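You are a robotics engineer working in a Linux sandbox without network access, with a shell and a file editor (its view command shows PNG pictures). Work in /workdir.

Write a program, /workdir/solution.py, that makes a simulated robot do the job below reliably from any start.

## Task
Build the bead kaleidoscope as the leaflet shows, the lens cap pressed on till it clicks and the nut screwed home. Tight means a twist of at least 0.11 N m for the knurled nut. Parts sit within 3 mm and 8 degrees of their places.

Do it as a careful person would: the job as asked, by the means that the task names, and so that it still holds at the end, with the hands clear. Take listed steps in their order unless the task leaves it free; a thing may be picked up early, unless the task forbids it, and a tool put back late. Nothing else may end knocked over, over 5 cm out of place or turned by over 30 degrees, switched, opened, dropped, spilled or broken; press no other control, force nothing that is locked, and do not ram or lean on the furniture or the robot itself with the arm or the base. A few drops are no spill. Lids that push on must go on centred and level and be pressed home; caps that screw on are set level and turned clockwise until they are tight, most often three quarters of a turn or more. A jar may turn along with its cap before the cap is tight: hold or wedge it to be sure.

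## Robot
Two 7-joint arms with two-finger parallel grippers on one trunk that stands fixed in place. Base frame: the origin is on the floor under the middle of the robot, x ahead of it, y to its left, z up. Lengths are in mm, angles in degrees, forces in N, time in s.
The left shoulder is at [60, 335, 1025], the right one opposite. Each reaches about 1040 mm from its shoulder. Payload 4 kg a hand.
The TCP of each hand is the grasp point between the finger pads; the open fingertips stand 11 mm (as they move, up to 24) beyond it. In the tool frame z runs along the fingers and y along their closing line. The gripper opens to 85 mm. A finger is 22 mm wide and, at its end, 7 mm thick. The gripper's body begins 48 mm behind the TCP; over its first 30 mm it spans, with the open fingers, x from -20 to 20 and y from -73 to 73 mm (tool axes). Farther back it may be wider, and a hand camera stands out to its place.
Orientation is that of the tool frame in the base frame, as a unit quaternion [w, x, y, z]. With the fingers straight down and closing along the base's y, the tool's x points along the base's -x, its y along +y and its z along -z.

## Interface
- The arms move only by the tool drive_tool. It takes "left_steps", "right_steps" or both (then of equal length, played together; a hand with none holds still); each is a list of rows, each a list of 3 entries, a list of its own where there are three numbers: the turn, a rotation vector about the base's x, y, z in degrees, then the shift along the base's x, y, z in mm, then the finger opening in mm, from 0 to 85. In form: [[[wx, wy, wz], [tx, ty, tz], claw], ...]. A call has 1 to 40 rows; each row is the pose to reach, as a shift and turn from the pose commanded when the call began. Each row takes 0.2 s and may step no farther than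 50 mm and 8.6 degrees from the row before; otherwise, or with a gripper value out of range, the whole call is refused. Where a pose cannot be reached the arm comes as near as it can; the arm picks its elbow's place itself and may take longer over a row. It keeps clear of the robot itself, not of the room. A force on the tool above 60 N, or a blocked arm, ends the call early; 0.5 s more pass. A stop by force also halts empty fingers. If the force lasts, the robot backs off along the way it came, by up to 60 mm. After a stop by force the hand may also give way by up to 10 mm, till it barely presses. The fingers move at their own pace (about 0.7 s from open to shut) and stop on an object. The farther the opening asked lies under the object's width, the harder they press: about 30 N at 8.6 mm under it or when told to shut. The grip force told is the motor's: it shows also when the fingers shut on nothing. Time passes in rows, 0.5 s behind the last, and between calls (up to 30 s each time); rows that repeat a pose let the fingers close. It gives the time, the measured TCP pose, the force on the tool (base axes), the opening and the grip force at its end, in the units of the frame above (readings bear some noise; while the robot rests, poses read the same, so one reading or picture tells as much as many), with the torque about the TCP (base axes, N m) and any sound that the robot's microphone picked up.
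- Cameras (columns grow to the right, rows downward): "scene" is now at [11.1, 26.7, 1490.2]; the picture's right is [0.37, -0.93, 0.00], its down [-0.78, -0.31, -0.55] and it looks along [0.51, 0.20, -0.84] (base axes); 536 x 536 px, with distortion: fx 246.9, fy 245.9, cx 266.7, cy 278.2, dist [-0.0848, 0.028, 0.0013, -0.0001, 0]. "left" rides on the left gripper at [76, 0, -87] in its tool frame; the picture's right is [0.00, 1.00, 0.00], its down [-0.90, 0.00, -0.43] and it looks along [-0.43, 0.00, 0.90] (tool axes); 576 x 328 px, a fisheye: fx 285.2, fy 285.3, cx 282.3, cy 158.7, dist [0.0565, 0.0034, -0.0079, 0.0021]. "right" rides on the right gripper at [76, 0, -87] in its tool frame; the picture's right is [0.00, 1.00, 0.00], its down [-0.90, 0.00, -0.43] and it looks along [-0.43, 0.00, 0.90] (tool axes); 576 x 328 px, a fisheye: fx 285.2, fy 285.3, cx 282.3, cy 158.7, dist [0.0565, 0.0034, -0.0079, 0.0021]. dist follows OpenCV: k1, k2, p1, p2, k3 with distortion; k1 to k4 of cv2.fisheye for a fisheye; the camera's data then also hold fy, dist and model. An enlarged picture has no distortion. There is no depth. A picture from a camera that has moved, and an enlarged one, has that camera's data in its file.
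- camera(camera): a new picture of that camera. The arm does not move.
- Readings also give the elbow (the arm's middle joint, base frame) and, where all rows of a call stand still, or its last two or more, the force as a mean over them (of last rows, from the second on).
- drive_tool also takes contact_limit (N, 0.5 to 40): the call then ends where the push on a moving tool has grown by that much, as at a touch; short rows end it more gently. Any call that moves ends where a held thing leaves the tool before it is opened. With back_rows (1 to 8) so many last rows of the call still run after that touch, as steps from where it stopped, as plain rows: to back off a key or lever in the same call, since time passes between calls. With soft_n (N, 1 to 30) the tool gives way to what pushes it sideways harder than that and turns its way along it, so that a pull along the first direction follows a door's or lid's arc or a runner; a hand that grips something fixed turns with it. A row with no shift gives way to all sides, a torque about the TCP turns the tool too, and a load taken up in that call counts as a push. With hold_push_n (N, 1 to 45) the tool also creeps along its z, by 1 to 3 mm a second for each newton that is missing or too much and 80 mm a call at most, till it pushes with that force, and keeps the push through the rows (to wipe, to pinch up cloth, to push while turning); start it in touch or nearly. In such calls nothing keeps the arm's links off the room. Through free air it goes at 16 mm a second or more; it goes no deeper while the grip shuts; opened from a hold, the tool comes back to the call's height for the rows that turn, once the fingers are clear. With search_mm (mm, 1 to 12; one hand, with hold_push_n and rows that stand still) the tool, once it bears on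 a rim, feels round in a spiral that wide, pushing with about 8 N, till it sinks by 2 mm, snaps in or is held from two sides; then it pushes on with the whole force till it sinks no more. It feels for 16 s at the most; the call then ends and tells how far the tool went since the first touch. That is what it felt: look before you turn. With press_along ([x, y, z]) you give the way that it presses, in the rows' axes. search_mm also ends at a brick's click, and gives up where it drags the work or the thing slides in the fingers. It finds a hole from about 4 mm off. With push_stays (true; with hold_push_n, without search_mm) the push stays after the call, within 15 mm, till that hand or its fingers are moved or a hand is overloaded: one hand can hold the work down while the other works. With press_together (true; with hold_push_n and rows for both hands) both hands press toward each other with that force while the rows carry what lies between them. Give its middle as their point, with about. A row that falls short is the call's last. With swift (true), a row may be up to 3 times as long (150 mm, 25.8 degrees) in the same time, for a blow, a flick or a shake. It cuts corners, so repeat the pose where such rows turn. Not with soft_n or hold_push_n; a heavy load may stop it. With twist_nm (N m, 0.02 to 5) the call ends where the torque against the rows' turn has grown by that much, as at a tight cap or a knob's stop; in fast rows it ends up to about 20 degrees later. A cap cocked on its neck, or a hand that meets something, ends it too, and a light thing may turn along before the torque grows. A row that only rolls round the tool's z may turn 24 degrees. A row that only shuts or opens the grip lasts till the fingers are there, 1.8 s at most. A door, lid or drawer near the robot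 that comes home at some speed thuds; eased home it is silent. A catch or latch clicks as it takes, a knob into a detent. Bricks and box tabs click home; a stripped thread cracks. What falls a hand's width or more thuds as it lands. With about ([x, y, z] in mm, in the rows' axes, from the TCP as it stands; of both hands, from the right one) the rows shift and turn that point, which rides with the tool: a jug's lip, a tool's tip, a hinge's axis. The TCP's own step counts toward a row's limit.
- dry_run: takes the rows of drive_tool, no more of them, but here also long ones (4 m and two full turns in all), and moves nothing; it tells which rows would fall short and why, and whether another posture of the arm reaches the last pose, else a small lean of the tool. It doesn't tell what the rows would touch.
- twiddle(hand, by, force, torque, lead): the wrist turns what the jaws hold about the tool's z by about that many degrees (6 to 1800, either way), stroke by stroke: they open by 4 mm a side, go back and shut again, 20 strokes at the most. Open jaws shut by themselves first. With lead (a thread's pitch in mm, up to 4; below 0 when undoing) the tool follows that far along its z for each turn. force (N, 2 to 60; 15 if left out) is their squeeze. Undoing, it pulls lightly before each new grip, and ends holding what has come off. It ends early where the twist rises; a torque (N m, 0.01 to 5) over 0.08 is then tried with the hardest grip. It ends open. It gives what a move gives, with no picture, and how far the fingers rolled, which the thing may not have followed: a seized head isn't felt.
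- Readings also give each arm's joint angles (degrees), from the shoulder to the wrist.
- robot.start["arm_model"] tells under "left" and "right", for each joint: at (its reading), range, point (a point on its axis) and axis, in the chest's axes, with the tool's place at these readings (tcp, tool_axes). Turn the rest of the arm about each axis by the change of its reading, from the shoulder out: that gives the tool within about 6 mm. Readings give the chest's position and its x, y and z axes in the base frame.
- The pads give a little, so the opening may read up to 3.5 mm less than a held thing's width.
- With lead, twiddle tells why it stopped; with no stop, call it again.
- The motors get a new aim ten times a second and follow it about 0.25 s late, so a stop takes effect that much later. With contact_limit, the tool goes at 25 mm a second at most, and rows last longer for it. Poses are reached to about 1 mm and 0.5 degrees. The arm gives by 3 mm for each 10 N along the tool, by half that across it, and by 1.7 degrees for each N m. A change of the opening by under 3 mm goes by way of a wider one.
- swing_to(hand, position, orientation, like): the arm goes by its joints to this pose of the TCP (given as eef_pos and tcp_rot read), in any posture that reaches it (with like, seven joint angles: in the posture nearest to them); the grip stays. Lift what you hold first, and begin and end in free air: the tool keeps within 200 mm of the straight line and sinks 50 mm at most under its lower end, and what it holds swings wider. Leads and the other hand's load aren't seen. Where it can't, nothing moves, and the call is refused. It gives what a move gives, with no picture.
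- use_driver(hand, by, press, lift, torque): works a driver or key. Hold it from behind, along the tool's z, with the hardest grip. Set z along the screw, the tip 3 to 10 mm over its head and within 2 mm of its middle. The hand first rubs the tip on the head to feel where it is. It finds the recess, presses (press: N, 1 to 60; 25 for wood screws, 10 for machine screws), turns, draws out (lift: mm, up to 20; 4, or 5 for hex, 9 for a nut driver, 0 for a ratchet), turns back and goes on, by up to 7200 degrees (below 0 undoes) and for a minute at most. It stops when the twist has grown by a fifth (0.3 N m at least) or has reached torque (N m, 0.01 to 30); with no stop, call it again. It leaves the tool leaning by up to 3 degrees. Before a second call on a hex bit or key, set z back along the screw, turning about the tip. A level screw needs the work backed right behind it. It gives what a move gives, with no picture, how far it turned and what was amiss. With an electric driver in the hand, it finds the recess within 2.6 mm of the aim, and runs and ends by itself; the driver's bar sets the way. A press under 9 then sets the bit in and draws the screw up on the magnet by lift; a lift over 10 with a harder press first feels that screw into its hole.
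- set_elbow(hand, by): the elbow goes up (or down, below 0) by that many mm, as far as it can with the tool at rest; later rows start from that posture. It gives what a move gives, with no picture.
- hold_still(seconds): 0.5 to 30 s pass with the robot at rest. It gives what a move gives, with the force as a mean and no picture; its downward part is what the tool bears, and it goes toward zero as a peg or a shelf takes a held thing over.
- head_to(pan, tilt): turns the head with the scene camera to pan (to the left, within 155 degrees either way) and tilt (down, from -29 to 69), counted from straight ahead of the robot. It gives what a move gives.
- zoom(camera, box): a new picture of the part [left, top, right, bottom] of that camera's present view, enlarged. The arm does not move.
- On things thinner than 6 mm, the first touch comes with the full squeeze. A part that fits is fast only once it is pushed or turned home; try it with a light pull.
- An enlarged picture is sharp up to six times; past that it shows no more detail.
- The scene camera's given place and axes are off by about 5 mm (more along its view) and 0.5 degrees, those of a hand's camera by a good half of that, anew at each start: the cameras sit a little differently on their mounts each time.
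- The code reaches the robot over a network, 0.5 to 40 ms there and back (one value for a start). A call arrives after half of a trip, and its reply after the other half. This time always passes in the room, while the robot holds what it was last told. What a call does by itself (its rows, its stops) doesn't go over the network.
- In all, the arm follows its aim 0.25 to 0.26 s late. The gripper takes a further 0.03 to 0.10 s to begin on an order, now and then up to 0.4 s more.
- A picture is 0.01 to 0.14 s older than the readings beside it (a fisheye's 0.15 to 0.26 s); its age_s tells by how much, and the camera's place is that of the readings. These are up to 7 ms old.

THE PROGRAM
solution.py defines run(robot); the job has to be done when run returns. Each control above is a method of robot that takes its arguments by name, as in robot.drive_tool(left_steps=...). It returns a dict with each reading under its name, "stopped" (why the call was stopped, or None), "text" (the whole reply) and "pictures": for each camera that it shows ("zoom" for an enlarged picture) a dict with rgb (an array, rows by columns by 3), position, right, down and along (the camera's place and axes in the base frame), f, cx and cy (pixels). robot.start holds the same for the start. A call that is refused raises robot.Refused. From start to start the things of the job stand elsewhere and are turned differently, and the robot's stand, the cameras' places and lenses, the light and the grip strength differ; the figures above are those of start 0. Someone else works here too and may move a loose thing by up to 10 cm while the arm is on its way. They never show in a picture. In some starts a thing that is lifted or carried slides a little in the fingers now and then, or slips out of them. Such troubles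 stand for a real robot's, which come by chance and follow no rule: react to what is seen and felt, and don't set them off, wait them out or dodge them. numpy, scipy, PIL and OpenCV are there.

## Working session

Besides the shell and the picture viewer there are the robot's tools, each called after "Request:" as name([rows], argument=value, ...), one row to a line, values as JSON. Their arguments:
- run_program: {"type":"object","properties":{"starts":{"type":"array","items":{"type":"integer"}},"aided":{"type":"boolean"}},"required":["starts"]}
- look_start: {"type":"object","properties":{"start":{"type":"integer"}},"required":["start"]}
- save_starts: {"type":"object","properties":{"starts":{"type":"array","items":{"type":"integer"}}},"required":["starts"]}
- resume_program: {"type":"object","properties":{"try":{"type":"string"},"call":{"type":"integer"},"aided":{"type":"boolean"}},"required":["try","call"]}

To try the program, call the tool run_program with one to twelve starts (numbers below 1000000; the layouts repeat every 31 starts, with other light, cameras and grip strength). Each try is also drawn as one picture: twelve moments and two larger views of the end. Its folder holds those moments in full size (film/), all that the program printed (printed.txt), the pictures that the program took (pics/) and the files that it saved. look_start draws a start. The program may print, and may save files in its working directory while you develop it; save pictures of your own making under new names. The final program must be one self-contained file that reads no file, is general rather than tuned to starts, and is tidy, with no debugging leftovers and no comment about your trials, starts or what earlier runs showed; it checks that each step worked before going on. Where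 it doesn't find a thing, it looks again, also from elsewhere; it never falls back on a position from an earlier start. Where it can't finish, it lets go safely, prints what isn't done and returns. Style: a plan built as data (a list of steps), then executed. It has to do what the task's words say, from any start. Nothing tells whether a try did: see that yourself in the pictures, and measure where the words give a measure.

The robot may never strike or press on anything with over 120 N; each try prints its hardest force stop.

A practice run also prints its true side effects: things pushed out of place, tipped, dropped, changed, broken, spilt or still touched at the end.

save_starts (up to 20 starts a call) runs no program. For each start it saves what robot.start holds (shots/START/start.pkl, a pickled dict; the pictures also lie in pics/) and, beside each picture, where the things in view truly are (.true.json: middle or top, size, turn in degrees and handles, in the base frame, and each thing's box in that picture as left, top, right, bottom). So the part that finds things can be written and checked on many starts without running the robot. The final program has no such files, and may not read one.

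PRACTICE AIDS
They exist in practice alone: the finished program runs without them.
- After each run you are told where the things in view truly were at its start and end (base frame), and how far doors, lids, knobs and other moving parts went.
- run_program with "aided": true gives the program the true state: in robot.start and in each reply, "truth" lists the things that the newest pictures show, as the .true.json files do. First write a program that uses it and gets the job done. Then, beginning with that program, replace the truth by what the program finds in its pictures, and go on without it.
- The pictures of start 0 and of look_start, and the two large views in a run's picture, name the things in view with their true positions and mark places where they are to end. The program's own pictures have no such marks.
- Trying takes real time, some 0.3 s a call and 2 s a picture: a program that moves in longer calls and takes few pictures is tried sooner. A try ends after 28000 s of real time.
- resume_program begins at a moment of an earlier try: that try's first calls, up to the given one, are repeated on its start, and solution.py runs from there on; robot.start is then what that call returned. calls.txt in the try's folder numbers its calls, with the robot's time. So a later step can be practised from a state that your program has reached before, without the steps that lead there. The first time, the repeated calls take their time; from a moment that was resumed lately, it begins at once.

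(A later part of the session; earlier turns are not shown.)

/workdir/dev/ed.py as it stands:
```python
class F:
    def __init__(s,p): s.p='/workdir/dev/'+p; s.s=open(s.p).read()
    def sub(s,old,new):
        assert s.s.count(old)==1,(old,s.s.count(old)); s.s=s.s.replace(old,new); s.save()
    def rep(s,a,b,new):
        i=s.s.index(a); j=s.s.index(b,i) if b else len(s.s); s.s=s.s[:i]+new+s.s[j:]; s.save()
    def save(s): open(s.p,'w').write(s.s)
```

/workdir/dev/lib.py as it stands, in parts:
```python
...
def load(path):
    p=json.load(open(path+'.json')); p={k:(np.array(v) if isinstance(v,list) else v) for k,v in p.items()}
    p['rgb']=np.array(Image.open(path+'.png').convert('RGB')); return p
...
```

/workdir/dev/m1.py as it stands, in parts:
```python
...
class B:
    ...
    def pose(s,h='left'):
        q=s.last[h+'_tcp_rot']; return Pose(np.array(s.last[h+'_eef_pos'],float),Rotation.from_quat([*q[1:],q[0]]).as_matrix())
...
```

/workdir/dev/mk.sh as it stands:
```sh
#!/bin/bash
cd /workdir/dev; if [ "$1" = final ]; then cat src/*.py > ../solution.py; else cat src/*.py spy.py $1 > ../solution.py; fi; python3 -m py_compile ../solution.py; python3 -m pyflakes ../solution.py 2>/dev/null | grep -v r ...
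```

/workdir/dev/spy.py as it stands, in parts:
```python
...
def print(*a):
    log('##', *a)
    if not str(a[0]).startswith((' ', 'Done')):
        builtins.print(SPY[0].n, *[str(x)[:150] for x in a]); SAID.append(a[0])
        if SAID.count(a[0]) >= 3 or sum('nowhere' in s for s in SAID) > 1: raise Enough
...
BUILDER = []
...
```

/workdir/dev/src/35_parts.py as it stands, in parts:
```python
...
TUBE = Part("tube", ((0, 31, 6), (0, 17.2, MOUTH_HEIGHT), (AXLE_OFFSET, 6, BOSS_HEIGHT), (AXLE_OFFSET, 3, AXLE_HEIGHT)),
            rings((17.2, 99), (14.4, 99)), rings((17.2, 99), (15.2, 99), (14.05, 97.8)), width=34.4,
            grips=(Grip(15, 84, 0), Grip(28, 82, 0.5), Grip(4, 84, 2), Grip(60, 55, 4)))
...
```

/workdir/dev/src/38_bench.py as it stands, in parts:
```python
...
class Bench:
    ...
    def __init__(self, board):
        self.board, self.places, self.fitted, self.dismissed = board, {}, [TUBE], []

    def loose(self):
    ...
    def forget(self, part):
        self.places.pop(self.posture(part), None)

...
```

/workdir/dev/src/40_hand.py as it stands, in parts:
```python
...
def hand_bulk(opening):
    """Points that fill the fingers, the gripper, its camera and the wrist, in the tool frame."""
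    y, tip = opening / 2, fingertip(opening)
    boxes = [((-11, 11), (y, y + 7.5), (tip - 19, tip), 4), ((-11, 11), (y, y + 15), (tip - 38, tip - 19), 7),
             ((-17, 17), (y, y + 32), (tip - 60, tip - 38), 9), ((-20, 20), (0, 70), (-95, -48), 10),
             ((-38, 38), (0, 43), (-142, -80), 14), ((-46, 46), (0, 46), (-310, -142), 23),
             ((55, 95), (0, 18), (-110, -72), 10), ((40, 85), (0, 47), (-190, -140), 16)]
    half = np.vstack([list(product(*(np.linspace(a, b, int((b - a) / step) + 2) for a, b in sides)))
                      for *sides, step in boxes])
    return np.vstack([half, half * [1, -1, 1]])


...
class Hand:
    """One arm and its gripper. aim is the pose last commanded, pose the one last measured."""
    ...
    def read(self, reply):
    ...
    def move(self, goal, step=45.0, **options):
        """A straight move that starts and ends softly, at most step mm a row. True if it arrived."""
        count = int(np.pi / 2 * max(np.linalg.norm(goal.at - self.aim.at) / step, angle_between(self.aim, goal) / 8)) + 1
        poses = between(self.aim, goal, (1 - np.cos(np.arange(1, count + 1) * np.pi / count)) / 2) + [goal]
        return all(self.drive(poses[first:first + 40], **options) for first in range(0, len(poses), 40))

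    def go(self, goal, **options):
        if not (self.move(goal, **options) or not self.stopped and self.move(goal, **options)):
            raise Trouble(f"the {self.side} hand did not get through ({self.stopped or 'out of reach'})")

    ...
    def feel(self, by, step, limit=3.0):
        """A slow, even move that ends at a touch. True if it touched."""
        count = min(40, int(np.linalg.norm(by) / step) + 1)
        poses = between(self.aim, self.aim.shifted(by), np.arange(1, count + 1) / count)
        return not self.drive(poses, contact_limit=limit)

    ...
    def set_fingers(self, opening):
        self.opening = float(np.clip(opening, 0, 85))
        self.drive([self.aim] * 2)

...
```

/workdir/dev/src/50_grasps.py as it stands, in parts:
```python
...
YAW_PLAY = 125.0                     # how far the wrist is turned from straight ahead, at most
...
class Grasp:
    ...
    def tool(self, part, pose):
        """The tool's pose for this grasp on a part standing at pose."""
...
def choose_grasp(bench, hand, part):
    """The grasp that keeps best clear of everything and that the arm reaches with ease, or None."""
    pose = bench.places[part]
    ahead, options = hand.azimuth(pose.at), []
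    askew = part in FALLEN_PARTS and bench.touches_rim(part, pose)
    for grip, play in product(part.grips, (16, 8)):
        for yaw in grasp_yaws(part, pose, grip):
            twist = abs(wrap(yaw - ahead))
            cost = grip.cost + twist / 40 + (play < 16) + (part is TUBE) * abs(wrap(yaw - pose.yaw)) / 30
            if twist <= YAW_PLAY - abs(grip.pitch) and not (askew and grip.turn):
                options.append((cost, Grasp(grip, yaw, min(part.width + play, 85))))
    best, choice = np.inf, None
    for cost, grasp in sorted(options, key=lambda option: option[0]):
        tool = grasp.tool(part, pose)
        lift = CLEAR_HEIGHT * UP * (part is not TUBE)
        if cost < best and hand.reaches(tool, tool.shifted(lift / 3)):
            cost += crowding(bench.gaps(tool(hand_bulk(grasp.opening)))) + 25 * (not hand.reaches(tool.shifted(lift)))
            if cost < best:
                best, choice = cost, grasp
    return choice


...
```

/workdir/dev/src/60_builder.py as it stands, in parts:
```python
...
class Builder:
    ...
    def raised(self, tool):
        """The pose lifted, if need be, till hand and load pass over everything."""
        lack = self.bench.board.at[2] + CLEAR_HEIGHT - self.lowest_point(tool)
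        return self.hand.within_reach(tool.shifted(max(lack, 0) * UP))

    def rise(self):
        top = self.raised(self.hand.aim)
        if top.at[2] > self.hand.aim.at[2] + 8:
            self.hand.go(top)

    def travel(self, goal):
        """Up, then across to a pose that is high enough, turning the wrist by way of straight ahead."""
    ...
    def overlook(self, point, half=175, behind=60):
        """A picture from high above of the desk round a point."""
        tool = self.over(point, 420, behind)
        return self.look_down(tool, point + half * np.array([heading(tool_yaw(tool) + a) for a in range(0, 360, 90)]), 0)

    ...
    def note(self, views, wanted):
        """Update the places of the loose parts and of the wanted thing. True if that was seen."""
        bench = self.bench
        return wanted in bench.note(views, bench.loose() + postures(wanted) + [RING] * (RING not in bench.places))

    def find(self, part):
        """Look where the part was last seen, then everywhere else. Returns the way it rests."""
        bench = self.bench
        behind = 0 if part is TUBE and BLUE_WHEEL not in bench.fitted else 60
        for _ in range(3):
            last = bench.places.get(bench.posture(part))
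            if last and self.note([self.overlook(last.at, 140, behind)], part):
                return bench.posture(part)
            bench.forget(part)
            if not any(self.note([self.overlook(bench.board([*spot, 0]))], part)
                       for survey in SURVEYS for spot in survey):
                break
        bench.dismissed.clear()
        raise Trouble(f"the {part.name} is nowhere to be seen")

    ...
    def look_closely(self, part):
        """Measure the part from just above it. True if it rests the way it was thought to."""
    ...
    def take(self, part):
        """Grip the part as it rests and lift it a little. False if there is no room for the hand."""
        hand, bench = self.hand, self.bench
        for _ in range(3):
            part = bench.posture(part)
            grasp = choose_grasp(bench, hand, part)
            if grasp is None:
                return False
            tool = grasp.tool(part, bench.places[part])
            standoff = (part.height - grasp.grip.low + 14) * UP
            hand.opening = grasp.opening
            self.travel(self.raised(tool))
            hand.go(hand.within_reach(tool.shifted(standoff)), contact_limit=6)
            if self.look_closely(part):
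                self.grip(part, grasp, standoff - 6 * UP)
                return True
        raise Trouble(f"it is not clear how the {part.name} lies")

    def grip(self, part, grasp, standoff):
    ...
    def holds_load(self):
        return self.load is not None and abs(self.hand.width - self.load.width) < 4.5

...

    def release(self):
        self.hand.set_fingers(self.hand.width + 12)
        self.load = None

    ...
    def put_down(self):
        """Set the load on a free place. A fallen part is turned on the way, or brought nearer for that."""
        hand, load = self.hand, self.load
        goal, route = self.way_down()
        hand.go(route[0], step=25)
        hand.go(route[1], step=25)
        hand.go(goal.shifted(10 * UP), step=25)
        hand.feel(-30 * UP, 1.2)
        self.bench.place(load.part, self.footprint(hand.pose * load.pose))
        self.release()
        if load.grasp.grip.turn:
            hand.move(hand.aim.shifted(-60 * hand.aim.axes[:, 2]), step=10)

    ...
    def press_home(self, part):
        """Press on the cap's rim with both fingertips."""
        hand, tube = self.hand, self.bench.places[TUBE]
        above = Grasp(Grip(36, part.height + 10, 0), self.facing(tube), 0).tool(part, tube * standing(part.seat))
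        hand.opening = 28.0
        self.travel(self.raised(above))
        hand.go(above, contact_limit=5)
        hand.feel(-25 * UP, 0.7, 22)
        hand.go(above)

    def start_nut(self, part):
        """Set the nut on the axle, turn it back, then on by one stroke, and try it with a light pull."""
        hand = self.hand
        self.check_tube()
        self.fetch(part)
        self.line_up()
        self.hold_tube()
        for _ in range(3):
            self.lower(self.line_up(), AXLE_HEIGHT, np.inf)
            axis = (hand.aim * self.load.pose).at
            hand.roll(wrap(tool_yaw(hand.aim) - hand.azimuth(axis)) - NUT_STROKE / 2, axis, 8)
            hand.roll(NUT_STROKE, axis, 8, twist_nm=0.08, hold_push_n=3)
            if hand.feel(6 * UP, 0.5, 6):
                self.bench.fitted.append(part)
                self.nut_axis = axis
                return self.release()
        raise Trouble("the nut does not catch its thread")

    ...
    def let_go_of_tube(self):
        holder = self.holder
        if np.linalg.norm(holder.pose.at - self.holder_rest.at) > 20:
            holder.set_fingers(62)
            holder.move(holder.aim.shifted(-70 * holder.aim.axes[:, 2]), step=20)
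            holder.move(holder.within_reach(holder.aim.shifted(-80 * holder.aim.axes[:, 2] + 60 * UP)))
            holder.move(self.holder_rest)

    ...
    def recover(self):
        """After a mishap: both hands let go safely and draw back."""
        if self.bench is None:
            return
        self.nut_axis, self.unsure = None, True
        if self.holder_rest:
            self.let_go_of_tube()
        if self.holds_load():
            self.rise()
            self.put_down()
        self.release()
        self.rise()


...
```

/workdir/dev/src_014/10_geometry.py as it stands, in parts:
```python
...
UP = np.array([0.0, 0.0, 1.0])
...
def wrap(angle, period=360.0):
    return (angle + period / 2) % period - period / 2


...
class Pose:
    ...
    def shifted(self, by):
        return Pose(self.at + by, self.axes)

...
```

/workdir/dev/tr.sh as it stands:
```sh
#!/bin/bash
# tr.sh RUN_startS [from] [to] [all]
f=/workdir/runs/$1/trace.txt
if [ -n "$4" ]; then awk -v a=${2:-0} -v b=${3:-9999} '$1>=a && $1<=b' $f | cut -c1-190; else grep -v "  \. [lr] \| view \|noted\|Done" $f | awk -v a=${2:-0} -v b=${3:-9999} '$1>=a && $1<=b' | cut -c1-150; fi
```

```bash
cd /workdir/dev; cat > e.py <<'EOF'
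from ed import F
f=F('src/40_hand.py')
f.sub('''             ((55, 95), (0, 18), (-110, -72), 10), ((40, 85), (0, 47), (-190, -140), 16)]''',
'''             ((55, 95), (0, 18), (-110, -72), 10), ((40, 85), (0, 47), (-190, -140), 16),
             ((-56, -40), (0, 19), (-128, -82), 10)]''')
f.sub("Points that fill the fingers, the gripper, its camera and the wrist, in the tool frame.","Points that fill the fingers, the gripper, the wrist, the camera and the plug opposite, in the tool frame.")
f=F('src/38_bench.py')
f.sub('''        self.board, self.places, self.fitted, self.dismissed = board, {}, [TUBE], []
''','''        self.board, self.places, self.fitted = board, {}, [TUBE]
        self.dismissed = []          # (posture, place) of sightings that proved false
        self.failed_grasps = []      # (posture, yaw) of grasps that came to nothing
''')
f=F('src/50_grasps.py')
f.sub('''            if twist <= YAW_PLAY''','''            cost += 5 * sum(other is part and abs(wrap(yaw - failed)) < 35 for other, failed in bench.failed_grasps)
            if twist <= YAW_PLAY''')
f=F('src/60_builder.py')
f.rep('''        for _ in range(3):
            last = bench.places.get''','''        bench.dismissed.clear()''','''        for searches in range(4):
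            posture = bench.posture(part)
            if posture:
                last = bench.places[posture].at
                if self.note([self.overlook(last, 140, behind)], part):
                    return bench.posture(part)
                bench.forget(part)
                bench.dismissed += [(posture, last)] * (searches > 0)
            if searches == 3 or not any(self.note([self.overlook(bench.board([*spot, 0]))], part)
                                        for survey in SURVEYS for spot in survey):
                break
''')
f.sub('''            if self.look_closely(part):
                self.grip(part, grasp, standoff - 6 * UP)
                return True
''','''            if self.look_closely(part):
                self.grip(part, grasp, standoff - 6 * UP)
                bench.failed_grasps.clear()
                return True
''')
f.sub('''            hand.opening = grasp.opening
            self.travel(self.raised(tool))
''','''            hand.opening = grasp.opening
            bench.failed_grasps.append((part, grasp.yaw))      # till it has worked
            self.travel(self.raised(tool))
''')
f.sub("        hand.go(goal.shifted(10 * UP), step=25)\n","        hand.move(goal.shifted(10 * UP), step=25, contact_limit=8)\n")
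f.sub("hand.feel(-25 * UP, 0.7, 22)","hand.feel(-27 * UP, 0.7, 22)")
f.sub("if hand.feel(6 * UP, 0.5, 6):","if self.load_is_stuck():")
f.sub('''    def release(self):
''','''    def load_is_stuck(self):
        """Try the load with a light pull."""
        return self.hand.feel(16 * UP, 0.6, 4.5)

    def release(self):
''')
f.sub('''        if self.holder_rest:
            self.let_go_of_tube()
        if self.holds_load():
            self.rise()
''','''        free = self.holds_load() and not self.load_is_stuck()
        if self.holder_rest:
            self.let_go_of_tube()
        if free:
            self.rise()
''')
EOF
python3 e.py; ./mk.sh; grep -h "conta, 6) .*" ../runs/025_start*/trace.txt | grep "l 13 (conta, 6)" | cut -c1-150
```

```text
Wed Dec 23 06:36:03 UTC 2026
207  424 1696  . l 13 (conta, 6) [611.9, 382.2, 921.8] F [-1.8, 1.1, -0.5] Tz 0.0 w 25.4 34.4 j [-23  43 -34  73  24  70 123] in row 11 (left hand): t
165  333 1370  . l 13 (conta, 6) [593.8, 320.7, 922.1] F [-2.3, 1.3, -1.2] Tz -0.05 w 25.3 18.7 j [-18  41 -35  78  24  69 123] in row 11 (left hand):
277  538 1976  . l 13 (conta, 6) [614.3, 281.6, 915.9] F [-1.9, 1.1, -0.3] Tz 0.04 w 25.6 30.4 j [ -9  42 -26  73  18  69 128] in row 13 (left hand): 
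214  433 1683  . l 13 (conta, 6) [668.7, 315.1, 916.7] F [0.4, 2.6, -4.7] Tz 0.01 w 25.0 29.7 j [ -8  49 -21  59  17  75 130]  
169  335 1461  . l 13 (conta, 6) [660.4, 383.4, 917.1] F [-1.4, 1.8, -0.9] Tz -0.05 w 25.1 32.3 j [-18  50 -31  60  24  76 126] in row 13 (left hand):
189  387 1582  . l 13 (conta, 6) [620.1, 297.5, 917.1] F [0.0, 0.9, -2.6] Tz 0.0 w 26.3 40.9 j [-14  45 -36  72  26  71 122] in row 10 (left hand): th
185  365 1497  . l 13 (conta, 6) [728.1, 345.5, 917.6] F [1.7, 3.6, -4.5] Tz -0.01 w 26.3 32.4 j [ -7  59 -20  35  18  88 134]  
195  373 1493  . l 13 (conta, 6) [615.7, 298.2, 915.4] F [-1.8, 1.5, -0.1] Tz 0.0 w 26.3 32.8 j [ -4  41 -14  73  10  67 134] in row 11 (left hand): t
283  537 1841  . l 13 (conta, 6) [622.1, 350.7, 914.8] F [-0.5, 0.4, -1.2] Tz -0.03 w 26.3 34.4 j [-10  41 -16  73  11  67 132] in row 11 (left hand):
200  418 1575  . l 13 (conta, 6) [631.3, 302.6, 916.9] F [-0.1, 0.1, -1.6] Tz 0.03 w 26.6 31.1 j [-14  46 -35  69  26  72 123] in row 10 (left hand): 
227  462 1777  . l 13 (conta, 6) [678.2, 237.2, 917.2] F [-0.8, 1.3, -0.6] Tz -0.01 w 25.1 25.8 j [ -1  52 -24  53  19  79 131] in row 13 (left hand):
```

```bash
cd /workdir/dev; cat > e.py <<'EOF'
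from ed import F
f=F('src/60_builder.py')
f.sub('''        return self.hand.feel(16 * UP, 0.6, 4.5)
''','''        self.hand.feel(16 * UP, 0.6, 4.5)
        return bool(self.hand.stopped) and self.holds_load()
''')
f.sub('''        free = self.holds_load() and not self.load_is_stuck()
''','''        free = self.holds_load() and not self.load_is_stuck() and self.holds_load()
''')
f.sub('''        free = self.holds_load() and not self.load_is_stuck() and self.holds_load()
        if self.holder_rest:
            self.let_go_of_tube()
        if free:
''','''        if self.holds_load() and self.load_is_stuck():
            self.release()
        if self.holder_rest:
            self.let_go_of_tube()
        if self.holds_load():
''')
EOF
python3 e.py; ./mk.sh; cat mc.py
```

```text
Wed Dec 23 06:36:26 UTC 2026
from lib import *
from collections import Counter
class FH(Hand):
    def __init__(s,sh): s.shoulder=np.array(sh); s.width=85; s.aim=s.pose=standing([0,0,0])
    def go(s,g,**k): s.aim=s.pose=g
class Sim(Builder):
    def __init__(s,b): s.bench=b; s.hand=FH([60,335,1025.]); s.holder=FH([60,-335,1025.]); s.load=None; s.log=[]
    def find(s,p): return s.bench.posture(p)
    def locate_tube(s): return s.bench.places[TUBE]
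    def hold_tube(s): s.log.append('slide')
    def let_go_of_tube(s): pass
    def take(s,p):
        p=s.bench.posture(p); g=choose_grasp(s.bench,s.hand,p)
        if g is None: s.log.append('noroom'); return False
        x=s.bench.places[p]; t=g.tool(p,x); s.load=Load(p,t.inverse()*x,g,t,p.width); s.bench.forget(p)
        s.hand.width=p.width; s.hand.go(t.shifted(10*UP)); s.log.append(key(p).split()[-1]+('T' if g.grip.turn else '')); return True
    def put_down(s):
        goal,route=s.way_down(); l=s.load; x=goal*l.pose
        if goal is l.source: s.log.append('back'); s.bench.place(l.part,x)
        elif l.grasp.grip.turn:
            P=postures(l.part); new=P[1] if l.part.period==0 and l.part.name in (NUT.name,CAP.name) else P[0]
            s.bench.place(new,s.footprint(standing(x(l.part.height/2*UP),tool_yaw(goal)+(180 if new is not P[0] else 0))))
        else: s.bench.place(l.part,s.footprint(x))
        s.load=None
order=[PRISM,CAP,COLLAR,BLUE_WHEEL,RED_WHEEL,NUT]
if not os.path.exists('benches.pkl'):
    S=[]
    for d in sorted(glob.glob('/workdir/runs/0[12][17]_start*'))[-20:]:
        for f in sorted(glob.glob(d+'/view*.pkl')):
            k=pickle.load(open(f,'rb'))
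            if k['by']=='line_up': st=k['state']; S.append(st); break
    pickle.dump(S,open('benches.pkl','wb'))
S=pickle.load(open('benches.pkl','rb'))
def case(P,seed):
    rng=np.random.default_rng(seed); st=S[seed%len(S)]; b=Bench(Pose(*st['board'])); up=postures(P)[0]
    b.places={PARTS[n]:Pose(*x) for n,x in st['places'].items()}; b.fitted=[TUBE]+order[:order.index(up)]
    for p in b.fitted[1:]+[up]: b.forget(p)
    while 1:
        at=b.board([rng.uniform(-230,230),rng.uniform(-150,110),0]); x=standing([*at[:2],b.level(at)],rng.uniform(0,360)*(P.period>0))
        c=b.columns(); h=x(P.hull())
        if (flat(h[:,None,:2]-c[:,:2])-c[:,3]).min()>0 and (flat(c[:,:2]-at[:2])-c[:,3]).min()>0 and flat(at-b.places[TUBE].at)<260: break
    b.place(P,x); return b,up,x
if __name__=='__main__':
  for name in sys.argv[2:]:
    P=PARTS[name]; ok=0; n=int(sys.argv[1]); L=[]; t0=time.time()
    for seed in range(n):
        b,up,x=case(P,seed); B=Sim(b); loc=b.board.inverse()(x.at)[:2].round(); dt=flat(x.at-b.places[TUBE].at)
        try: B.fetch(up); ok+=1; L.append(len(B.log))
        except Trouble as e: print('  ',seed,loc,'yaw%d'%wrap(x.yaw-B.hand.azimuth(x.at)),'d%d'%flat(x.at-B.hand.shoulder),'t%d'%dt,*B.log[:7],str(e)[9:25],flush=True)
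    print(name,ok,'/',n,'steps',np.mean(L).round(1),'%.0fs'%((time.time()-t0)/n),flush=True)
```

```bash
cd /workdir/dev; (timeout 560 python3 mc.py 40 "knurled nut" "red wheel" "spacer collar" "spacer collar#1" > /tmp/mc1.txt 2>&1 &  timeout 560 python3 mc.py 40 "mirror prism#1" "knurled nut#1" "knurled nut#3" "lens cap" > /tmp/mc2.txt 2>&1; wait); cat /tmp/mc1.txt /tmp/mc2.txt | cut -c1-150
```

```text
knurled nut 40 / 40 steps 1.4 0s
red wheel 40 / 40 steps 1.0 0s
   28 [-215. -137.] yaw-5 d364 t153 noroom no room to take 
spacer collar 39 / 40 steps 1.0 0s
   8 [-80. 107.] yaw103 d637 t235 noroom no room to take 
   28 [-215. -137.] yaw113 d364 t153 noroom no room to take 
spacer collar#1 38 / 40 steps 2.7 0s
mirror prism#1 40 / 40 steps 2.6 1s
   8 [-80. 107.] yaw103 d637 t235 noroom no room to take 
knurled nut#1 39 / 40 steps 2.8 0s
   8 [-80. 107.] yaw103 d637 t235 noroom no room to take 
knurled nut#3 39 / 40 steps 2.8 0s
lens cap 40 / 40 steps 1.0 0s
```

Request:
run_program(starts=[69,74,75,76,77,78,79,80,81,93,94,95], aided=true)

```text
start 69: the program ran to its end; ended at 489 s after 238 calls; force stops 0; side effects: none; picture: runs/027_start69/film.png
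truly, at the start (base frame, mm): kaleidoscope tube middle [715.0, 393.0, 817.0], turned 99.0 degrees; mirror prism middle [453.0, 500.0, 769.0], turned 110.0 degrees; spacer collar middle [577.0, 421.0, 746.0], turned -11.0 degrees; blue bead wheel middle [853.0, 221.0, 747.0], turned 9.0 degrees; red bead wheel middle [764.0, 132.0, 747.0], turned -172.0 degrees; lens cap middle [635.0, 272.0, 745.0], turned -53.0 degrees; knurled nut middle [590.0, 364.0, 746.0], turned -83.0 degrees
truly, at the end (base frame, mm): kaleidoscope tube middle [712.0, 325.0, 817.0], turned 30.0 degrees; mirror prism middle [709.0, 327.0, 798.0], turned 117.0 degrees; spacer collar middle [735.0, 338.0, 844.0], turned -1.0 degrees; blue bead wheel middle [734.0, 338.0, 859.0], turned 50.0 degrees; red bead wheel middle [734.0, 338.0, 876.0], turned -127.0 degrees; lens cap middle [710.0, 324.0, 836.0], turned -47.0 degrees; knurled nut middle [735.0, 338.0, 893.0], turned -46.0 degrees; blue bead board middle [672.0, 311.0, 742.0], turned -45.0 degrees
54 set the lens cap on the tube: the lens cap is not where it was seen
twist 0.18 wall 1968

start 74: the program ran to its end; ended at 488 s after 243 calls; force stops 0; side effects: none; picture: runs/027_start74/film.png
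truly, at the start (base frame, mm): kaleidoscope tube middle [621.0, 247.0, 817.0], turned 116.0 degrees; mirror prism middle [558.0, 438.0, 778.0], turned 172.0 degrees; spacer collar middle [568.0, 391.0, 746.0], turned -97.0 degrees; blue bead wheel middle [859.0, 210.0, 747.0], turned -41.0 degrees; red bead wheel middle [721.0, 145.0, 747.0], turned 9.0 degrees; lens cap middle [674.0, 383.0, 745.0], turned 151.0 degrees; knurled nut middle [706.0, 297.0, 746.0], turned 32.0 degrees; blue bead board middle [683.0, 289.0, 742.0], turned -41.0 degrees
truly, at the end (base frame, mm): kaleidoscope tube middle [591.0, 273.0, 817.0], turned 33.0 degrees; mirror prism middle [586.0, 271.0, 798.0], turned -178.0 degrees; spacer collar middle [614.0, 288.0, 844.0], turned -76.0 degrees; blue bead wheel middle [613.0, 288.0, 859.0], turned 9.0 degrees; red bead wheel middle [613.0, 288.0, 876.0], turned 55.0 degrees; lens cap middle [590.0, 273.0, 836.0], turned -177.0 degrees; knurled nut middle [614.0, 288.0, 893.0], turned 141.0 degrees; blue bead board middle [683.0, 289.0, 742.0], turned -41.0 degrees
twist 0.22 wall 1941

start 75: the program ran to its end; ended at 516 s after 273 calls; force stops 0; side effects: none; picture: runs/027_start75/film.png
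truly, at the start (base frame, mm): kaleidoscope tube middle [369.0, 514.0, 808.0], turned 81.0 degrees; mirror prism middle [653.0, 462.0, 778.0], turned 25.0 degrees; spacer collar middle [599.0, 375.0, 746.0], turned -30.0 degrees; blue bead wheel middle [800.0, 261.0, 747.0], turned -126.0 degrees; red bead wheel middle [675.0, 217.0, 747.0], turned 107.0 degrees; lens cap middle [514.0, 316.0, 745.0], turned 141.0 degrees; knurled nut middle [588.0, 425.0, 746.0], turned 75.0 degrees
truly, at the end (base frame, mm): kaleidoscope tube middle [505.0, 465.0, 817.0], turned 45.0 degrees; mirror prism middle [508.0, 464.0, 798.0], turned 15.0 degrees; spacer collar middle [524.0, 484.0, 844.0], turned 6.0 degrees; blue bead wheel middle [524.0, 484.0, 859.0], turned -70.0 degrees; red bead wheel middle [524.0, 484.0, 876.0], turned 158.0 degrees; lens cap middle [504.0, 464.0, 836.0], turned 155.0 degrees; knurled nut middle [524.0, 484.0, 893.0], turned 138.0 degrees; blue bead board middle [646.0, 330.0, 742.0], turned -44.0 degrees
twist 0.18 wall 1981

start 76: the program ran to its end; ended at 498 s after 244 calls; force stops 0; side effects: none; picture: runs/027_start76/film.png
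truly, at the start (base frame, mm): kaleidoscope tube middle [685.0, 277.0, 817.0], turned 155.0 degrees; mirror prism middle [440.0, 379.0, 778.0], turned 18.0 degrees; spacer collar middle [753.0, 363.0, 746.0], turned 73.0 degrees; blue bead wheel middle [851.0, 218.0, 747.0], turned -43.0 degrees; red bead wheel middle [747.0, 139.0, 747.0], turned -137.0 degrees; lens cap middle [676.0, 428.0, 745.0], turned -56.0 degrees; knurled nut middle [665.0, 363.0, 746.0], turned -146.0 degrees
truly, at the end (base frame, mm): kaleidoscope tube middle [634.0, 246.0, 817.0], turned 30.0 degrees; mirror prism middle [630.0, 248.0, 798.0], turned 126.0 degrees; spacer collar middle [657.0, 260.0, 844.0], turned 97.0 degrees; blue bead wheel middle [656.0, 259.0, 859.0], turned -5.0 degrees; red bead wheel middle [656.0, 259.0, 876.0], turned -108.0 degrees; lens cap middle [633.0, 246.0, 836.0], turned -36.0 degrees; knurled nut middle [657.0, 259.0, 893.0], turned -64.0 degrees; blue bead board middle [678.0, 304.0, 742.0], turned -43.0 degrees
twist 0.17 wall 1930

start 77: the program ran to its end; ended at 438 s after 221 calls; force stops 0; side effects: none; picture: runs/027_start77/film.png
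truly, at the start (base frame, mm): kaleidoscope tube middle [633.0, 333.0, 817.0], turned 32.0 degrees; mirror prism middle [564.0, 392.0, 778.0], turned -179.0 degrees; spacer collar middle [562.0, 269.0, 746.0], turned -33.0 degrees; blue bead wheel middle [866.0, 233.0, 747.0], turned -137.0 degrees; red bead wheel middle [757.0, 192.0, 747.0], turned -20.0 degrees; lens cap middle [718.0, 365.0, 745.0], turned -69.0 degrees; knurled nut middle [490.0, 279.0, 737.0], turned 171.0 degrees
truly, at the end (base frame, mm): kaleidoscope tube middle [655.0, 275.0, 817.0], turned 31.0 degrees; mirror prism middle [650.0, 275.0, 798.0], turned 179.0 degrees; spacer collar middle [678.0, 289.0, 844.0], turned -36.0 degrees; blue bead wheel middle [677.0, 288.0, 859.0], turned -96.0 degrees; red bead wheel middle [677.0, 288.0, 876.0], turned -4.0 degrees; lens cap middle [653.0, 274.0, 838.0], turned -29.0 degrees; knurled nut middle [678.0, 289.0, 893.0], turned 157.0 degrees; blue bead board middle [672.0, 311.0, 742.0], turned -45.0 degrees
twist 0.16 wall 1782

start 78: the program ran to its end; ended at 520 s after 280 calls; force stops 0; side effects: none; picture: runs/027_start78/film.png
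truly, at the start (base frame, mm): kaleidoscope tube middle [640.0, 406.0, 817.0], turned -59.0 degrees; mirror prism middle [610.0, 532.0, 778.0], turned 13.0 degrees; spacer collar middle [535.0, 552.0, 746.0], turned -61.0 degrees; blue bead wheel middle [829.0, 253.0, 747.0], turned 141.0 degrees; red bead wheel middle [655.0, 264.0, 747.0], turned -29.0 degrees; lens cap middle [533.0, 376.0, 745.0], turned -179.0 degrees; knurled nut middle [487.0, 333.0, 746.0], turned -149.0 degrees; kaleidoscope leaflet middle [790.0, 582.0, 863.0], turned -47.0 degrees; blue bead board middle [636.0, 346.0, 742.0], turned -45.0 degrees
truly, at the end (base frame, mm): kaleidoscope tube middle [646.0, 393.0, 817.0], turned 36.0 degrees; mirror prism middle [648.0, 390.0, 798.0], turned -21.0 degrees; spacer collar middle [667.0, 409.0, 844.0], turned -38.0 degrees; blue bead wheel middle [667.0, 408.0, 859.0], turned -170.0 degrees; red bead wheel middle [667.0, 409.0, 876.0], turned 15.0 degrees; lens cap middle [645.0, 392.0, 836.0], turned -150.0 degrees; knurled nut middle [667.0, 409.0, 893.0], turned -72.0 degrees; blue bead board middle [636.0, 346.0, 742.0], turned -45.0 degrees
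45 slide the mirror prism into the tube: the mirror prism slipped from the fingers
61 set the lens cap on the tube: the left hand did not get through (stopped in row 5 (left hand): the held thing left the tool; the commanded pose is now
twist 0.18 wall 2058

start 79: the program ran to its end; ended at 468 s after 229 calls; force stops 0; side effects: none; picture: runs/027_start79/film.png
truly, at the start (base frame, mm): kaleidoscope tube middle [561.0, 330.0, 817.0], turned 49.0 degrees; mirror prism middle [864.0, 237.0, 778.0], turned 141.0 degrees; spacer collar middle [541.0, 515.0, 746.0], turned 97.0 degrees; blue bead wheel middle [743.0, 136.0, 747.0], turned -170.0 degrees; red bead wheel middle [632.0, 269.0, 747.0], turned -48.0 degrees; lens cap middle [479.0, 398.0, 745.0], turned -148.0 degrees; knurled nut middle [772.0, 278.0, 746.0], turned -122.0 degrees; blue bead board middle [662.0, 322.0, 742.0], turned -45.0 degrees
truly, at the end (base frame, mm): kaleidoscope tube middle [596.0, 390.0, 817.0], turned 28.0 degrees; mirror prism middle [592.0, 390.0, 798.0], turned 177.0 degrees; spacer collar middle [619.0, 402.0, 844.0], turned 155.0 degrees; blue bead wheel middle [619.0, 403.0, 859.0], turned -125.0 degrees; red bead wheel middle [620.0, 402.0, 876.0], turned -7.0 degrees; lens cap middle [595.0, 389.0, 836.0], turned -164.0 degrees; knurled nut middle [619.0, 403.0, 893.0], turned 11.0 degrees; blue bead board middle [662.0, 322.0, 742.0], turned -45.0 degrees
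twist 0.17 wall 1807

start 80: the program ran to its end; ended at 638 s after 357 calls; force stops 0; side effects: none; picture: runs/027_start80/film.png
truly, at the start (base frame, mm): kaleidoscope tube middle [639.0, 271.0, 817.0], turned -65.0 degrees; mirror prism middle [473.0, 355.0, 778.0], turned -165.0 degrees; spacer collar middle [736.0, 407.0, 746.0], turned 3.0 degrees; blue bead wheel middle [872.0, 235.0, 747.0], turned 106.0 degrees; red bead wheel middle [711.0, 198.0, 747.0], turned -119.0 degrees; lens cap middle [585.0, 475.0, 745.0], turned 129.0 degrees; knurled nut middle [794.0, 342.0, 746.0], turned 119.0 degrees
truly, at the end (base frame, mm): kaleidoscope tube middle [622.0, 310.0, 817.0], turned 22.0 degrees; mirror prism middle [617.0, 310.0, 798.0], turned 174.0 degrees; spacer collar middle [647.0, 319.0, 844.0], turned -14.0 degrees; blue bead wheel middle [647.0, 320.0, 859.0], turned 137.0 degrees; red bead wheel middle [646.0, 319.0, 876.0], turned -134.0 degrees; lens cap middle [621.0, 309.0, 836.0], turned 160.0 degrees; knurled nut middle [647.0, 320.0, 893.0], turned -166.0 degrees; blue bead board middle [682.0, 303.0, 742.0], turned -43.0 degrees
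126 put the red wheel on the axle: the left hand did not get through (stopped in row 7 (left hand): the held thing left the tool; the commanded pose is no
148 put the red wheel on the axle: the red wheel slipped from the fingers
190 start the knurled nut on its thread: the left hand did not get through (stopped in row 8 (left hand): the held thing left the tool; the commanded pose
twist 0.19 wall 2411

start 81: the program ran to its end; ended at 532 s after 289 calls; force stops 0; side effects: none; picture: runs/027_start81/film.png
truly, at the start (base frame, mm): kaleidoscope tube middle [680.0, 402.0, 817.0], turned 30.0 degrees; mirror prism middle [579.0, 378.0, 778.0], turned -179.0 degrees; spacer collar middle [543.0, 290.0, 746.0], turned -150.0 degrees; blue bead wheel middle [752.0, 124.0, 747.0], turned 99.0 degrees; red bead wheel middle [737.0, 313.0, 747.0], turned 125.0 degrees; lens cap middle [641.0, 267.0, 745.0], turned -52.0 degrees; knurled nut middle [518.0, 390.0, 746.0], turned 86.0 degrees
truly, at the end (base frame, mm): kaleidoscope tube middle [564.0, 473.0, 817.0], turned 34.0 degrees; mirror prism middle [559.0, 472.0, 798.0], turned -178.0 degrees; spacer collar middle [586.0, 487.0, 844.0], turned -155.0 degrees; blue bead wheel middle [586.0, 487.0, 859.0], turned 152.0 degrees; red bead wheel middle [586.0, 487.0, 876.0], turned 160.0 degrees; lens cap middle [563.0, 472.0, 836.0], turned -8.0 degrees; knurled nut middle [586.0, 488.0, 893.0], turned -108.0 degrees; blue bead board middle [672.0, 311.0, 742.0], turned -45.0 degrees
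195 start the knurled nut on its thread: the knurled nut is not where it was seen
twist 0.18 wall 1946

start 93: the program ran to its end; ended at 431 s after 213 calls; force stops 0; side effects: none; picture: runs/027_start93/film.png
truly, at the start (base frame, mm): kaleidoscope tube middle [697.0, 292.0, 817.0], turned 35.0 degrees; mirror prism middle [635.0, 332.0, 778.0], turned 157.0 degrees; spacer collar middle [710.0, 368.0, 746.0], turned 74.0 degrees; blue bead wheel middle [823.0, 212.0, 747.0], turned 1.0 degrees; red bead wheel middle [741.0, 120.0, 747.0], turned -141.0 degrees; lens cap middle [590.0, 394.0, 745.0], turned 38.0 degrees; knurled nut middle [458.0, 442.0, 746.0], turned 115.0 degrees; blue bead board middle [663.0, 325.0, 742.0], turned -47.0 degrees
truly, at the end (base frame, mm): kaleidoscope tube middle [659.0, 223.0, 817.0], turned 17.0 degrees; mirror prism middle [654.0, 225.0, 798.0], turned 164.0 degrees; spacer collar middle [684.0, 230.0, 844.0], turned 85.0 degrees; blue bead wheel middle [684.0, 230.0, 859.0], turned -2.0 degrees; red bead wheel middle [684.0, 230.0, 876.0], turned -141.0 degrees; lens cap middle [658.0, 222.0, 836.0], turned 47.0 degrees; knurled nut middle [684.0, 230.0, 893.0], turned -76.0 degrees; blue bead board middle [663.0, 325.0, 742.0], turned -47.0 degrees
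twist 0.19 wall 1807

start 94: the program ran to its end; ended at 456 s after 229 calls; force stops 0; side effects: none; picture: runs/027_start94/film.png
truly, at the start (base frame, mm): kaleidoscope tube middle [730.0, 286.0, 817.0], turned -28.0 degrees; mirror prism middle [569.0, 420.0, 778.0], turned -25.0 degrees; spacer collar middle [774.0, 338.0, 746.0], turned 73.0 degrees; blue bead wheel middle [657.0, 218.0, 747.0], turned -147.0 degrees; red bead wheel middle [764.0, 124.0, 747.0], turned -174.0 degrees; lens cap middle [726.0, 398.0, 745.0], turned -71.0 degrees; knurled nut middle [676.0, 462.0, 746.0], turned -120.0 degrees; blue bead board middle [672.0, 311.0, 742.0], turned -45.0 degrees
truly, at the end (base frame, mm): kaleidoscope tube middle [569.0, 309.0, 817.0], turned 36.0 degrees; mirror prism middle [570.0, 309.0, 798.0], turned 6.0 degrees; spacer collar middle [590.0, 325.0, 844.0], turned 106.0 degrees; blue bead wheel middle [590.0, 325.0, 859.0], turned -101.0 degrees; red bead wheel middle [590.0, 325.0, 876.0], turned -119.0 degrees; lens cap middle [568.0, 308.0, 836.0], turned -85.0 degrees; knurled nut middle [590.0, 325.0, 893.0], turned 35.0 degrees; blue bead board middle [672.0, 311.0, 742.0], turned -45.0 degrees
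twist 0.16 wall 1824

start 95: the program ran to its end; ended at 439 s after 213 calls; force stops 0; side effects: none; picture: runs/027_start95/film.png
truly, at the start (base frame, mm): kaleidoscope tube middle [549.0, 524.0, 817.0], turned 100.0 degrees; mirror prism middle [465.0, 363.0, 778.0], turned -146.0 degrees; spacer collar middle [694.0, 354.0, 746.0], turned -21.0 degrees; blue bead wheel middle [761.0, 177.0, 747.0], turned -54.0 degrees; red bead wheel middle [646.0, 238.0, 747.0], turned 79.0 degrees; lens cap middle [563.0, 409.0, 745.0], turned 58.0 degrees; knurled nut middle [625.0, 338.0, 746.0], turned 106.0 degrees
truly, at the end (base frame, mm): kaleidoscope tube middle [509.0, 480.0, 817.0], turned 41.0 degrees; mirror prism middle [506.0, 476.0, 798.0], turned -113.0 degrees; spacer collar middle [528.0, 497.0, 844.0], turned 19.0 degrees; blue bead wheel middle [529.0, 497.0, 859.0], turned -1.0 degrees; red bead wheel middle [528.0, 497.0, 876.0], turned 130.0 degrees; lens cap middle [508.0, 479.0, 836.0], turned 57.0 degrees; knurled nut middle [529.0, 497.0, 893.0], turned -126.0 degrees; blue bead board middle [638.0, 335.0, 742.0], turned -49.0 degrees
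twist 0.18 wall 1790
```

```bash
cd /workdir/dev; n=$(grep "conta, 22" ../runs/027_start77/trace.txt | head -1 | awk '{print $1}'); ./tr.sh 027_start77 $((n-14)) $((n+3)) all | cut -c1-200; grep -n "snap\|click\|thud\|crack" ../runs/027_start77/trace.txt | cut -c1-220; python3 - <<'EOF'
import pickle,glob
for f in sorted(glob.glob('/workdir/runs/027_start77/view*.pkl')):
    d=pickle.load(open(f,'rb')); t=d['truth'].get('lens cap')
    if t and t['centre'][2]>800: print(d['call'],t['seen'],t['centre'],t['tilt'],t['foot_top_z'])
EOF
```

```text
 64  126  541  . l 2 [643.9, 272.0, 878.5] F [0.1, 0.1, -0.6] Tz 0.02 w 41.5 25.7 j [ 32  35  23 108  42  12 -76]  
 65  128  545  . l 18 (conta, 3) [643.5, 272.8, 866.4] F [-0.8, 0.9, 1.0] Tz 0.0 w 41.5 26.0 j [ 34  37  25 109  42   9 -77] in row 12 (left hand): the force on the tool changed 
 66  129  546  . l 2 [644.9, 273.0, 868.6] F [0.2, 0.0, -0.5] Tz 0.0 w 41.5 25.7 j [ 33  36  25 109  42  10 -77]  
 67  131  549  . l 12 (conta, 3) [645.5, 273.3, 865.7] F [-0.3, 1.2, 0.3] Tz 0.01 w 41.5 25.3 j [ 33  37  25 109  42  10 -77] in row 5 (left hand): the force on the tool changed  
 68  132  551  . l 2 [642.2, 269.9, 868.5] F [-0.5, 0.3, -0.1] Tz -0.01 w 41.5 25.6 j [ 34  36  25 109  42  10 -77]  
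 69  133  557  . l 12 (conta, 3) [642.3, 269.3, 866.5] F [-0.3, -0.9, 1.5] Tz -0.01 w 41.5 25.0 j [ 34  37  26 109  42  10 -77] in row 4 (left hand): the force on the tool changed  
 70  134  558  . l 2 [644.3, 272.9, 869.8] F [0.6, -0.6, 0.3] Tz 0.0 w 41.5 25.9 j [ 33  36  25 109  42  10 -76]  
 71  136  563  . l 12 (conta, 3) [645.2, 273.7, 858.7] F [0.1, 0.1, -0.1] Tz 0.01 w 41.5 25.6 j [ 34  38  26 109  42   8 -77] in row 9 (left hand): the force on the tool changed  
 71  136  563 lowered True height 90.8 (([651., 276., 831.]), -39.0, 0) (([650.3, 276.3, 739. ]), 21.0, 0)
 72  137  564  . l 2 [644.9, 273.2, 858.3] F [0.4, 0.4, 0.1] Tz -0.01 w 53.4 0.2 j [ 34  38  26 109  42   8 -77]  snap
 73  139  565  . l 4 [644.3, 275.9, 941.8] F [0.8, -0.2, -0.4] Tz -0.03 w 53.4 0.1 j [ 26  28  15 104  37  22 -66]  
 74  140  572  . l 4 [580.0, 246.0, 950.3] F [-0.9, -0.2, 0.1] Tz 0.04 w 85.4 0.1 j [ 24  24   7 102  24  39 -63]  
 75  140  597 view 14 look_at_tube
 75  140  597 SEATED lens cap True [651.3 275.5 740.2] 22 (err, ([ 1. , -0.9,  1.2]), 1, tilt, 0) (([651., 276., 831.]), -39.0, 0)
 75  140  597 ## Done: set the lens cap on the tube
 76  142  599  . l 4 [645.6, 272.5, 933.5] F [0.2, -0.5, 0.4] Tz -0.02 w 28.0 0.2 j [ 27  29  16 104  37  23 -68]  
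 77  145  602  . l 3 (conta, 5) [645.3, 273.4, 878.1] F [0.2, -0.3, 0.8] Tz -0.03 w 28.0 0.0 j [ 32  35  23 107  40  14 -75]  
 78  152  612  . l 39 (conta, 22) [645.5, 273.0, 869.2] F [-0.9, -0.2, 3.0] Tz 0.0 w 28.6 1.2 j [ 34  37  26 108  40  11 -76] in row 32 (left hand): the force on the tool changed 
 79  152  619  . l 2 [646.1, 272.5, 876.6] F [0.6, -1.0, -0.4] Tz 0.01 w 28.0 0.0 j [ 31  35  22 107  39  14 -74]  
 79  152  619 ## Done: press the lens cap on till it clicks
 80  154  621  . l 4 [648.9, 274.5, 943.7] F [0.4, 0.6, 0.0] Tz -0.01 w 28.0 0.0 j [ 26  28  14 102  34  25 -65]  
 81  155  621  . l 2 [644.9, 272.9, 945.0] F [-0.2, 0.1, -0.2] Tz 0.02 w 28.0 0.0 j [ 27  28  15 103  35  24 -66]  
96: 72  137  564  . l 2 [644.9, 273.2, 858.3] F [0.4, 0.4, 0.1] Tz -0.01 w 53.4 0.2 j [ 34  38  26 109  42   8 -77]  snap
106: 79  152  619 ## Done: press the lens cap on till it clicks
61 61 [616.0, 265.0, 921.0] 0 [914.0, 927.0]
75 75 [651.0, 276.0, 838.0] 0 [831.0, 844.0]
84 84 [651.0, 276.0, 838.0] 0 [831.0, 844.0]
87 87 [651.0, 276.0, 838.0] 0 [831.0, 844.0]
94 94 [651.0, 276.0, 838.0] 0 [831.0, 844.0]
103 103 [652.0, 276.0, 838.0] 0 [831.0, 844.0]
105 105 [652.0, 276.0, 838.0] 0 [831.0, 844.0]
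108 108 [652.0, 276.0, 838.0] 0 [831.0, 844.0]
115 115 [652.0, 276.0, 838.0] 0 [831.0, 844.0]
123 123 [652.0, 277.0, 838.0] 0 [831.0, 844.0]
125 125 [652.0, 277.0, 838.0] 0 [831.0, 844.0]
128 128 [652.0, 277.0, 838.0] 0 [831.0, 844.0]
136 136 [652.0, 277.0, 838.0] 0 [831.0, 844.0]
144 144 [652.0, 277.0, 838.0] 0 [831.0, 844.0]
146 146 [652.0, 277.0, 838.0] 0 [831.0, 844.0]
149 149 [652.0, 277.0, 838.0] 0 [831.0, 844.0]
156 156 [652.0, 277.0, 838.0] 0 [831.0, 844.0]
162 162 [652.0, 276.0, 838.0] 0 [831.0, 844.0]
220 220 [653.0, 274.0, 838.0] 0 [831.0, 844.0]
```

```bash
cd /workdir/dev; grep "snap\|click" ../runs/*/trace.txt | grep -v "conta, 22\|##" | cut -c1-220; echo; grep -h "conta, 22" ../runs/*/trace.txt | grep -v snap | cut -c1-200; echo; cat ../runs/*/trace.txt | grep "  \. [lr] " | sed 's/.*j \[[^]]*\]//; s/in row [0-9]* (.* hand): the force on the tool changed//; s/in row.*hand)//' | sort | uniq -c | sort -rn | head -20
```

```text
../runs/012_start1/trace.txt: 64   132  337       . l 21 ('conta', 20) [560.9, 310.0, 856.2] F [-2.4, 2.4, 13.5] Tz 0.08 w 40.3 j [ -7  28 -10 118   7   9   2]  snap
../runs/012_start2/trace.txt: 64   139  346       . l 21 ('conta', 20) [549.6, 520.0, 856.2] F [-5.1, -1.2, 18.3] Tz 0.06 w 40.6 j [-51  36 -38 113  56  20 -40]  snap
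../runs/013_start0/trace.txt: 65  136  484  . l 26 (conta, 17) [651.5, 222.1, 857.3] F [-2.0, 0.5, 1.0] Tz -0.01 w 41.5 j [ 35  38  22 106  42  11 -77] in row 19 (left hand): the force on the tool changed snap
../runs/013_start1/trace.txt: 88  185  608  . l 26 (conta, 17) [560.9, 306.3, 843.9] F [-1.9, 2.6, 10.7] Tz 0.05 w 41.2 j [ 46  37  41 126   0  -4 -41]  snap
../runs/013_start5/trace.txt: 70  147  506  . l 26 (conta, 17) [627.1, 360.2, 854.2] F [1.8, -1.2, -1.1] Tz 0.02 w 41.8 j [ 27  37  28 114  60   5 -96] in row 19 (left hand): the force on the tool changed snap
../runs/013_start6/trace.txt:142  271  908  . l 26 (conta, 17) [591.3, 280.3, 850.2] F [-0.9, 0.9, 14.6] Tz -0.01 w 40.7 j [  26   50    3   79   35   69 -126]  snap
../runs/027_start77/trace.txt: 72  137  564  . l 2 [644.9, 273.2, 858.3] F [0.4, 0.4, 0.1] Tz -0.01 w 53.4 0.2 j [ 34  38  26 109  42   8 -77]  snap

 78  152  612  . l 39 (conta, 22) [645.5, 273.0, 869.2] F [-0.9, -0.2, 3.0] Tz 0.0 w 28.6 1.2 j [ 34  37  26 108  40  11 -76] in row 32 (left hand): the force on the tool changed 

  15414   
    356    
     65   snap
     43  : the torque grew by the amount 
     25  stopped  by as much as was asked; the commanded pose now l 
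     19  : the torque grew by the amount  
     18  : the held thing left the tool;  
     14  stopped  by as much as was asked; the commanded pose now li 
      4   thud
      2  stopped : the torque grew by the amount asked; the commanded pose is now the measured one 
      2  : the held thing left the tool;  thud
      2  : the held thing left the tool; 
      1 231  528 1159  . l res [-0.6 -0.5  0.3]
      1 230  526 1157  . l res [0.  0.  0.1]
      1 227  523 1150  . l res [-0.1 -0.5  0.7]
      1 226  522 1147  . l res [ 0.  -0.6  0.6]
      1 225  520 1145  . l res [-0.2 -0.3  0.8]
      1 223  518 1134  . l res [-0.1 -0.4  0.1]
      1 222  512 1127  . l res [ 0.2 -0.  -0.3]
      1 220  503 1100  . l res [-0.7 -0.2  1. ]
```

```bash
cd /workdir/dev; cat > /tmp/h77.py <<'EOF'

def _run(spy):
    r = spy.r; st = dict(r.start)
    st['arm_model'] = {k: {'point': [None, p]} for k, p in {'left':[60.1,335.4,0.],'right':[63.7,-333.9,0.]}.items()}
    spy.start = st; h = Hand(spy, 'left'); tool = h.pose
    def say(tag):
        rr = spy.camera(camera='left')
        builtins.print(tag, h.pose.at, h.force, h.width, [(t['name'][:8], t['centre'], t['foot_top_z'], t['tilt']) for t in rr.get('truth', []) if t['name'] in ('lens cap', 'kaleidoscope tube')])
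    h.opening = 41.5 + 12
    rr = spy.drive_tool(left_steps=[[[0,0,0],[0,0,0],53.5]]*2); builtins.print(rr['text'][-500:]); h.read(rr); h.aim = h.pose
    say('released')
    h.go(tool.shifted(25*UP)); h.set_fingers(28)
    h.feel(-27*UP, 0.7, 38); builtins.print(h.sounds, h.stopped); say('pressed')
    h.move(tool.shifted(25*UP)); h.set_fingers(54); h.go(tool.shifted(1*UP), contact_limit=4); h.set_fingers(31); say('gripped')
    h.move(h.aim.shifted(10*UP), step=3); say('lifted')
    h.feel(-15*UP, 1); h.set_fingers(54); say('down')
    BUILDER.append(type('x', (), dict(twist=0)))
EOF
./mk.sh /tmp/h77.py
```

```text
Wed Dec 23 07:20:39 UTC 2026
```

Request:
resume_program(try="runs/027_start77", call=71, aided=true)

```text
start 77: the program ran to its end; ended at 159 s after 16 calls; force stops 0; side effects: none; picture: runs/028_start77/film.png
truly, at the start (base frame, mm): kaleidoscope tube middle [633.0, 333.0, 817.0], turned 32.0 degrees; mirror prism middle [564.0, 392.0, 778.0], turned -179.0 degrees; spacer collar middle [562.0, 269.0, 746.0], turned -33.0 degrees; blue bead wheel middle [866.0, 233.0, 747.0], turned -137.0 degrees; red bead wheel middle [757.0, 192.0, 747.0], turned -20.0 degrees; lens cap middle [718.0, 365.0, 745.0], turned -69.0 degrees; knurled nut middle [490.0, 279.0, 737.0], turned 171.0 degrees
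truly, at the end (base frame, mm): kaleidoscope tube middle [650.0, 278.0, 817.0], turned 21.0 degrees; spacer collar middle [562.0, 269.0, 746.0], turned -33.0 degrees; blue bead wheel middle [866.0, 233.0, 747.0], turned -137.0 degrees; red bead wheel middle [757.0, 192.0, 747.0], turned -20.0 degrees; lens cap middle [649.0, 277.0, 838.0], turned -39.0 degrees; knurled nut middle [490.0, 279.0, 737.0], turned 171.0 degrees; blue bead board middle [672.0, 311.0, 742.0], turned -45.0 degrees; kaleidoscope leaflet middle [910.0, 489.0, 863.0], turned -36.0 degrees
[-0.107, 0.814, 0.161, 0.548]
right_contact_force: [0.8, -0.1, 0.4]
right_mean force: [-0.26, 0.26, 0.05]
right_wrist_torque: [0.03, -0.01, 0.01]
right_gripper_width: 85.1
right_grasp_force: 0.0
right_joint angles: [7.7, 25.3, -17.4, 124.1, -6.8, -36.7, 11.9]
right_elbow: [236.7, -310.8, 1407.0]
left joints allow a turn about the tool's z of: [280.0, -210.0]
chest position: [0.2, 0.0, 1024.8]
chest axes: [[1.0, 0.0, 0.0], [0.0, 1.0, 0.0], [0.0, 0.0, 1.0]]
head pan, tilt: [11.0, 46.4]
heard: snap
released [644.9 273.5 858.3] [ 0.5  0.3 -0.3] 53.5 [('kaleidos', [652.0, 277.0, 817.0], [739.0, 896.0], 0), ('lens cap', [651.0, 276.0, 838.0], [831.0, 844.0], 0)]
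snap None
pressed [646.1 273.6 868.6] [-6.7 -0.3 21.1] 28.4 [('kaleidos', [653.0, 277.0, 817.0], [739.0, 896.0], 0), ('lens cap', [652.0, 276.0, 838.0], [831.0, 844.0], 0)]
gripped [647.5 273.1 859.6] [-0.7  1.9  2. ] 41.7 [('kaleidos', [653.0, 276.0, 818.0], [739.0, 897.0], 1), ('lens cap', [652.0, 275.0, 838.0], [831.0, 845.0], 1)]
lifted [644.7 274.7 869.9] [ 0.4  0.7 -4.6] 41.7 [('kaleidos', [650.0, 277.0, 828.0], [749.0, 907.0], 1), ('lens cap', [649.0, 276.0, 848.0], [841.0, 855.0], 1)]
down [645.  274.3 859.1] [-0.7  0.6  0.5] 54.3 [('kaleidos', [650.0, 278.0, 817.0], [739.0, 896.0], 0), ('lens cap', [649.0, 277.0, 838.0], [831.0, 844.0], 0)]
twist 0.00 wall 237
```

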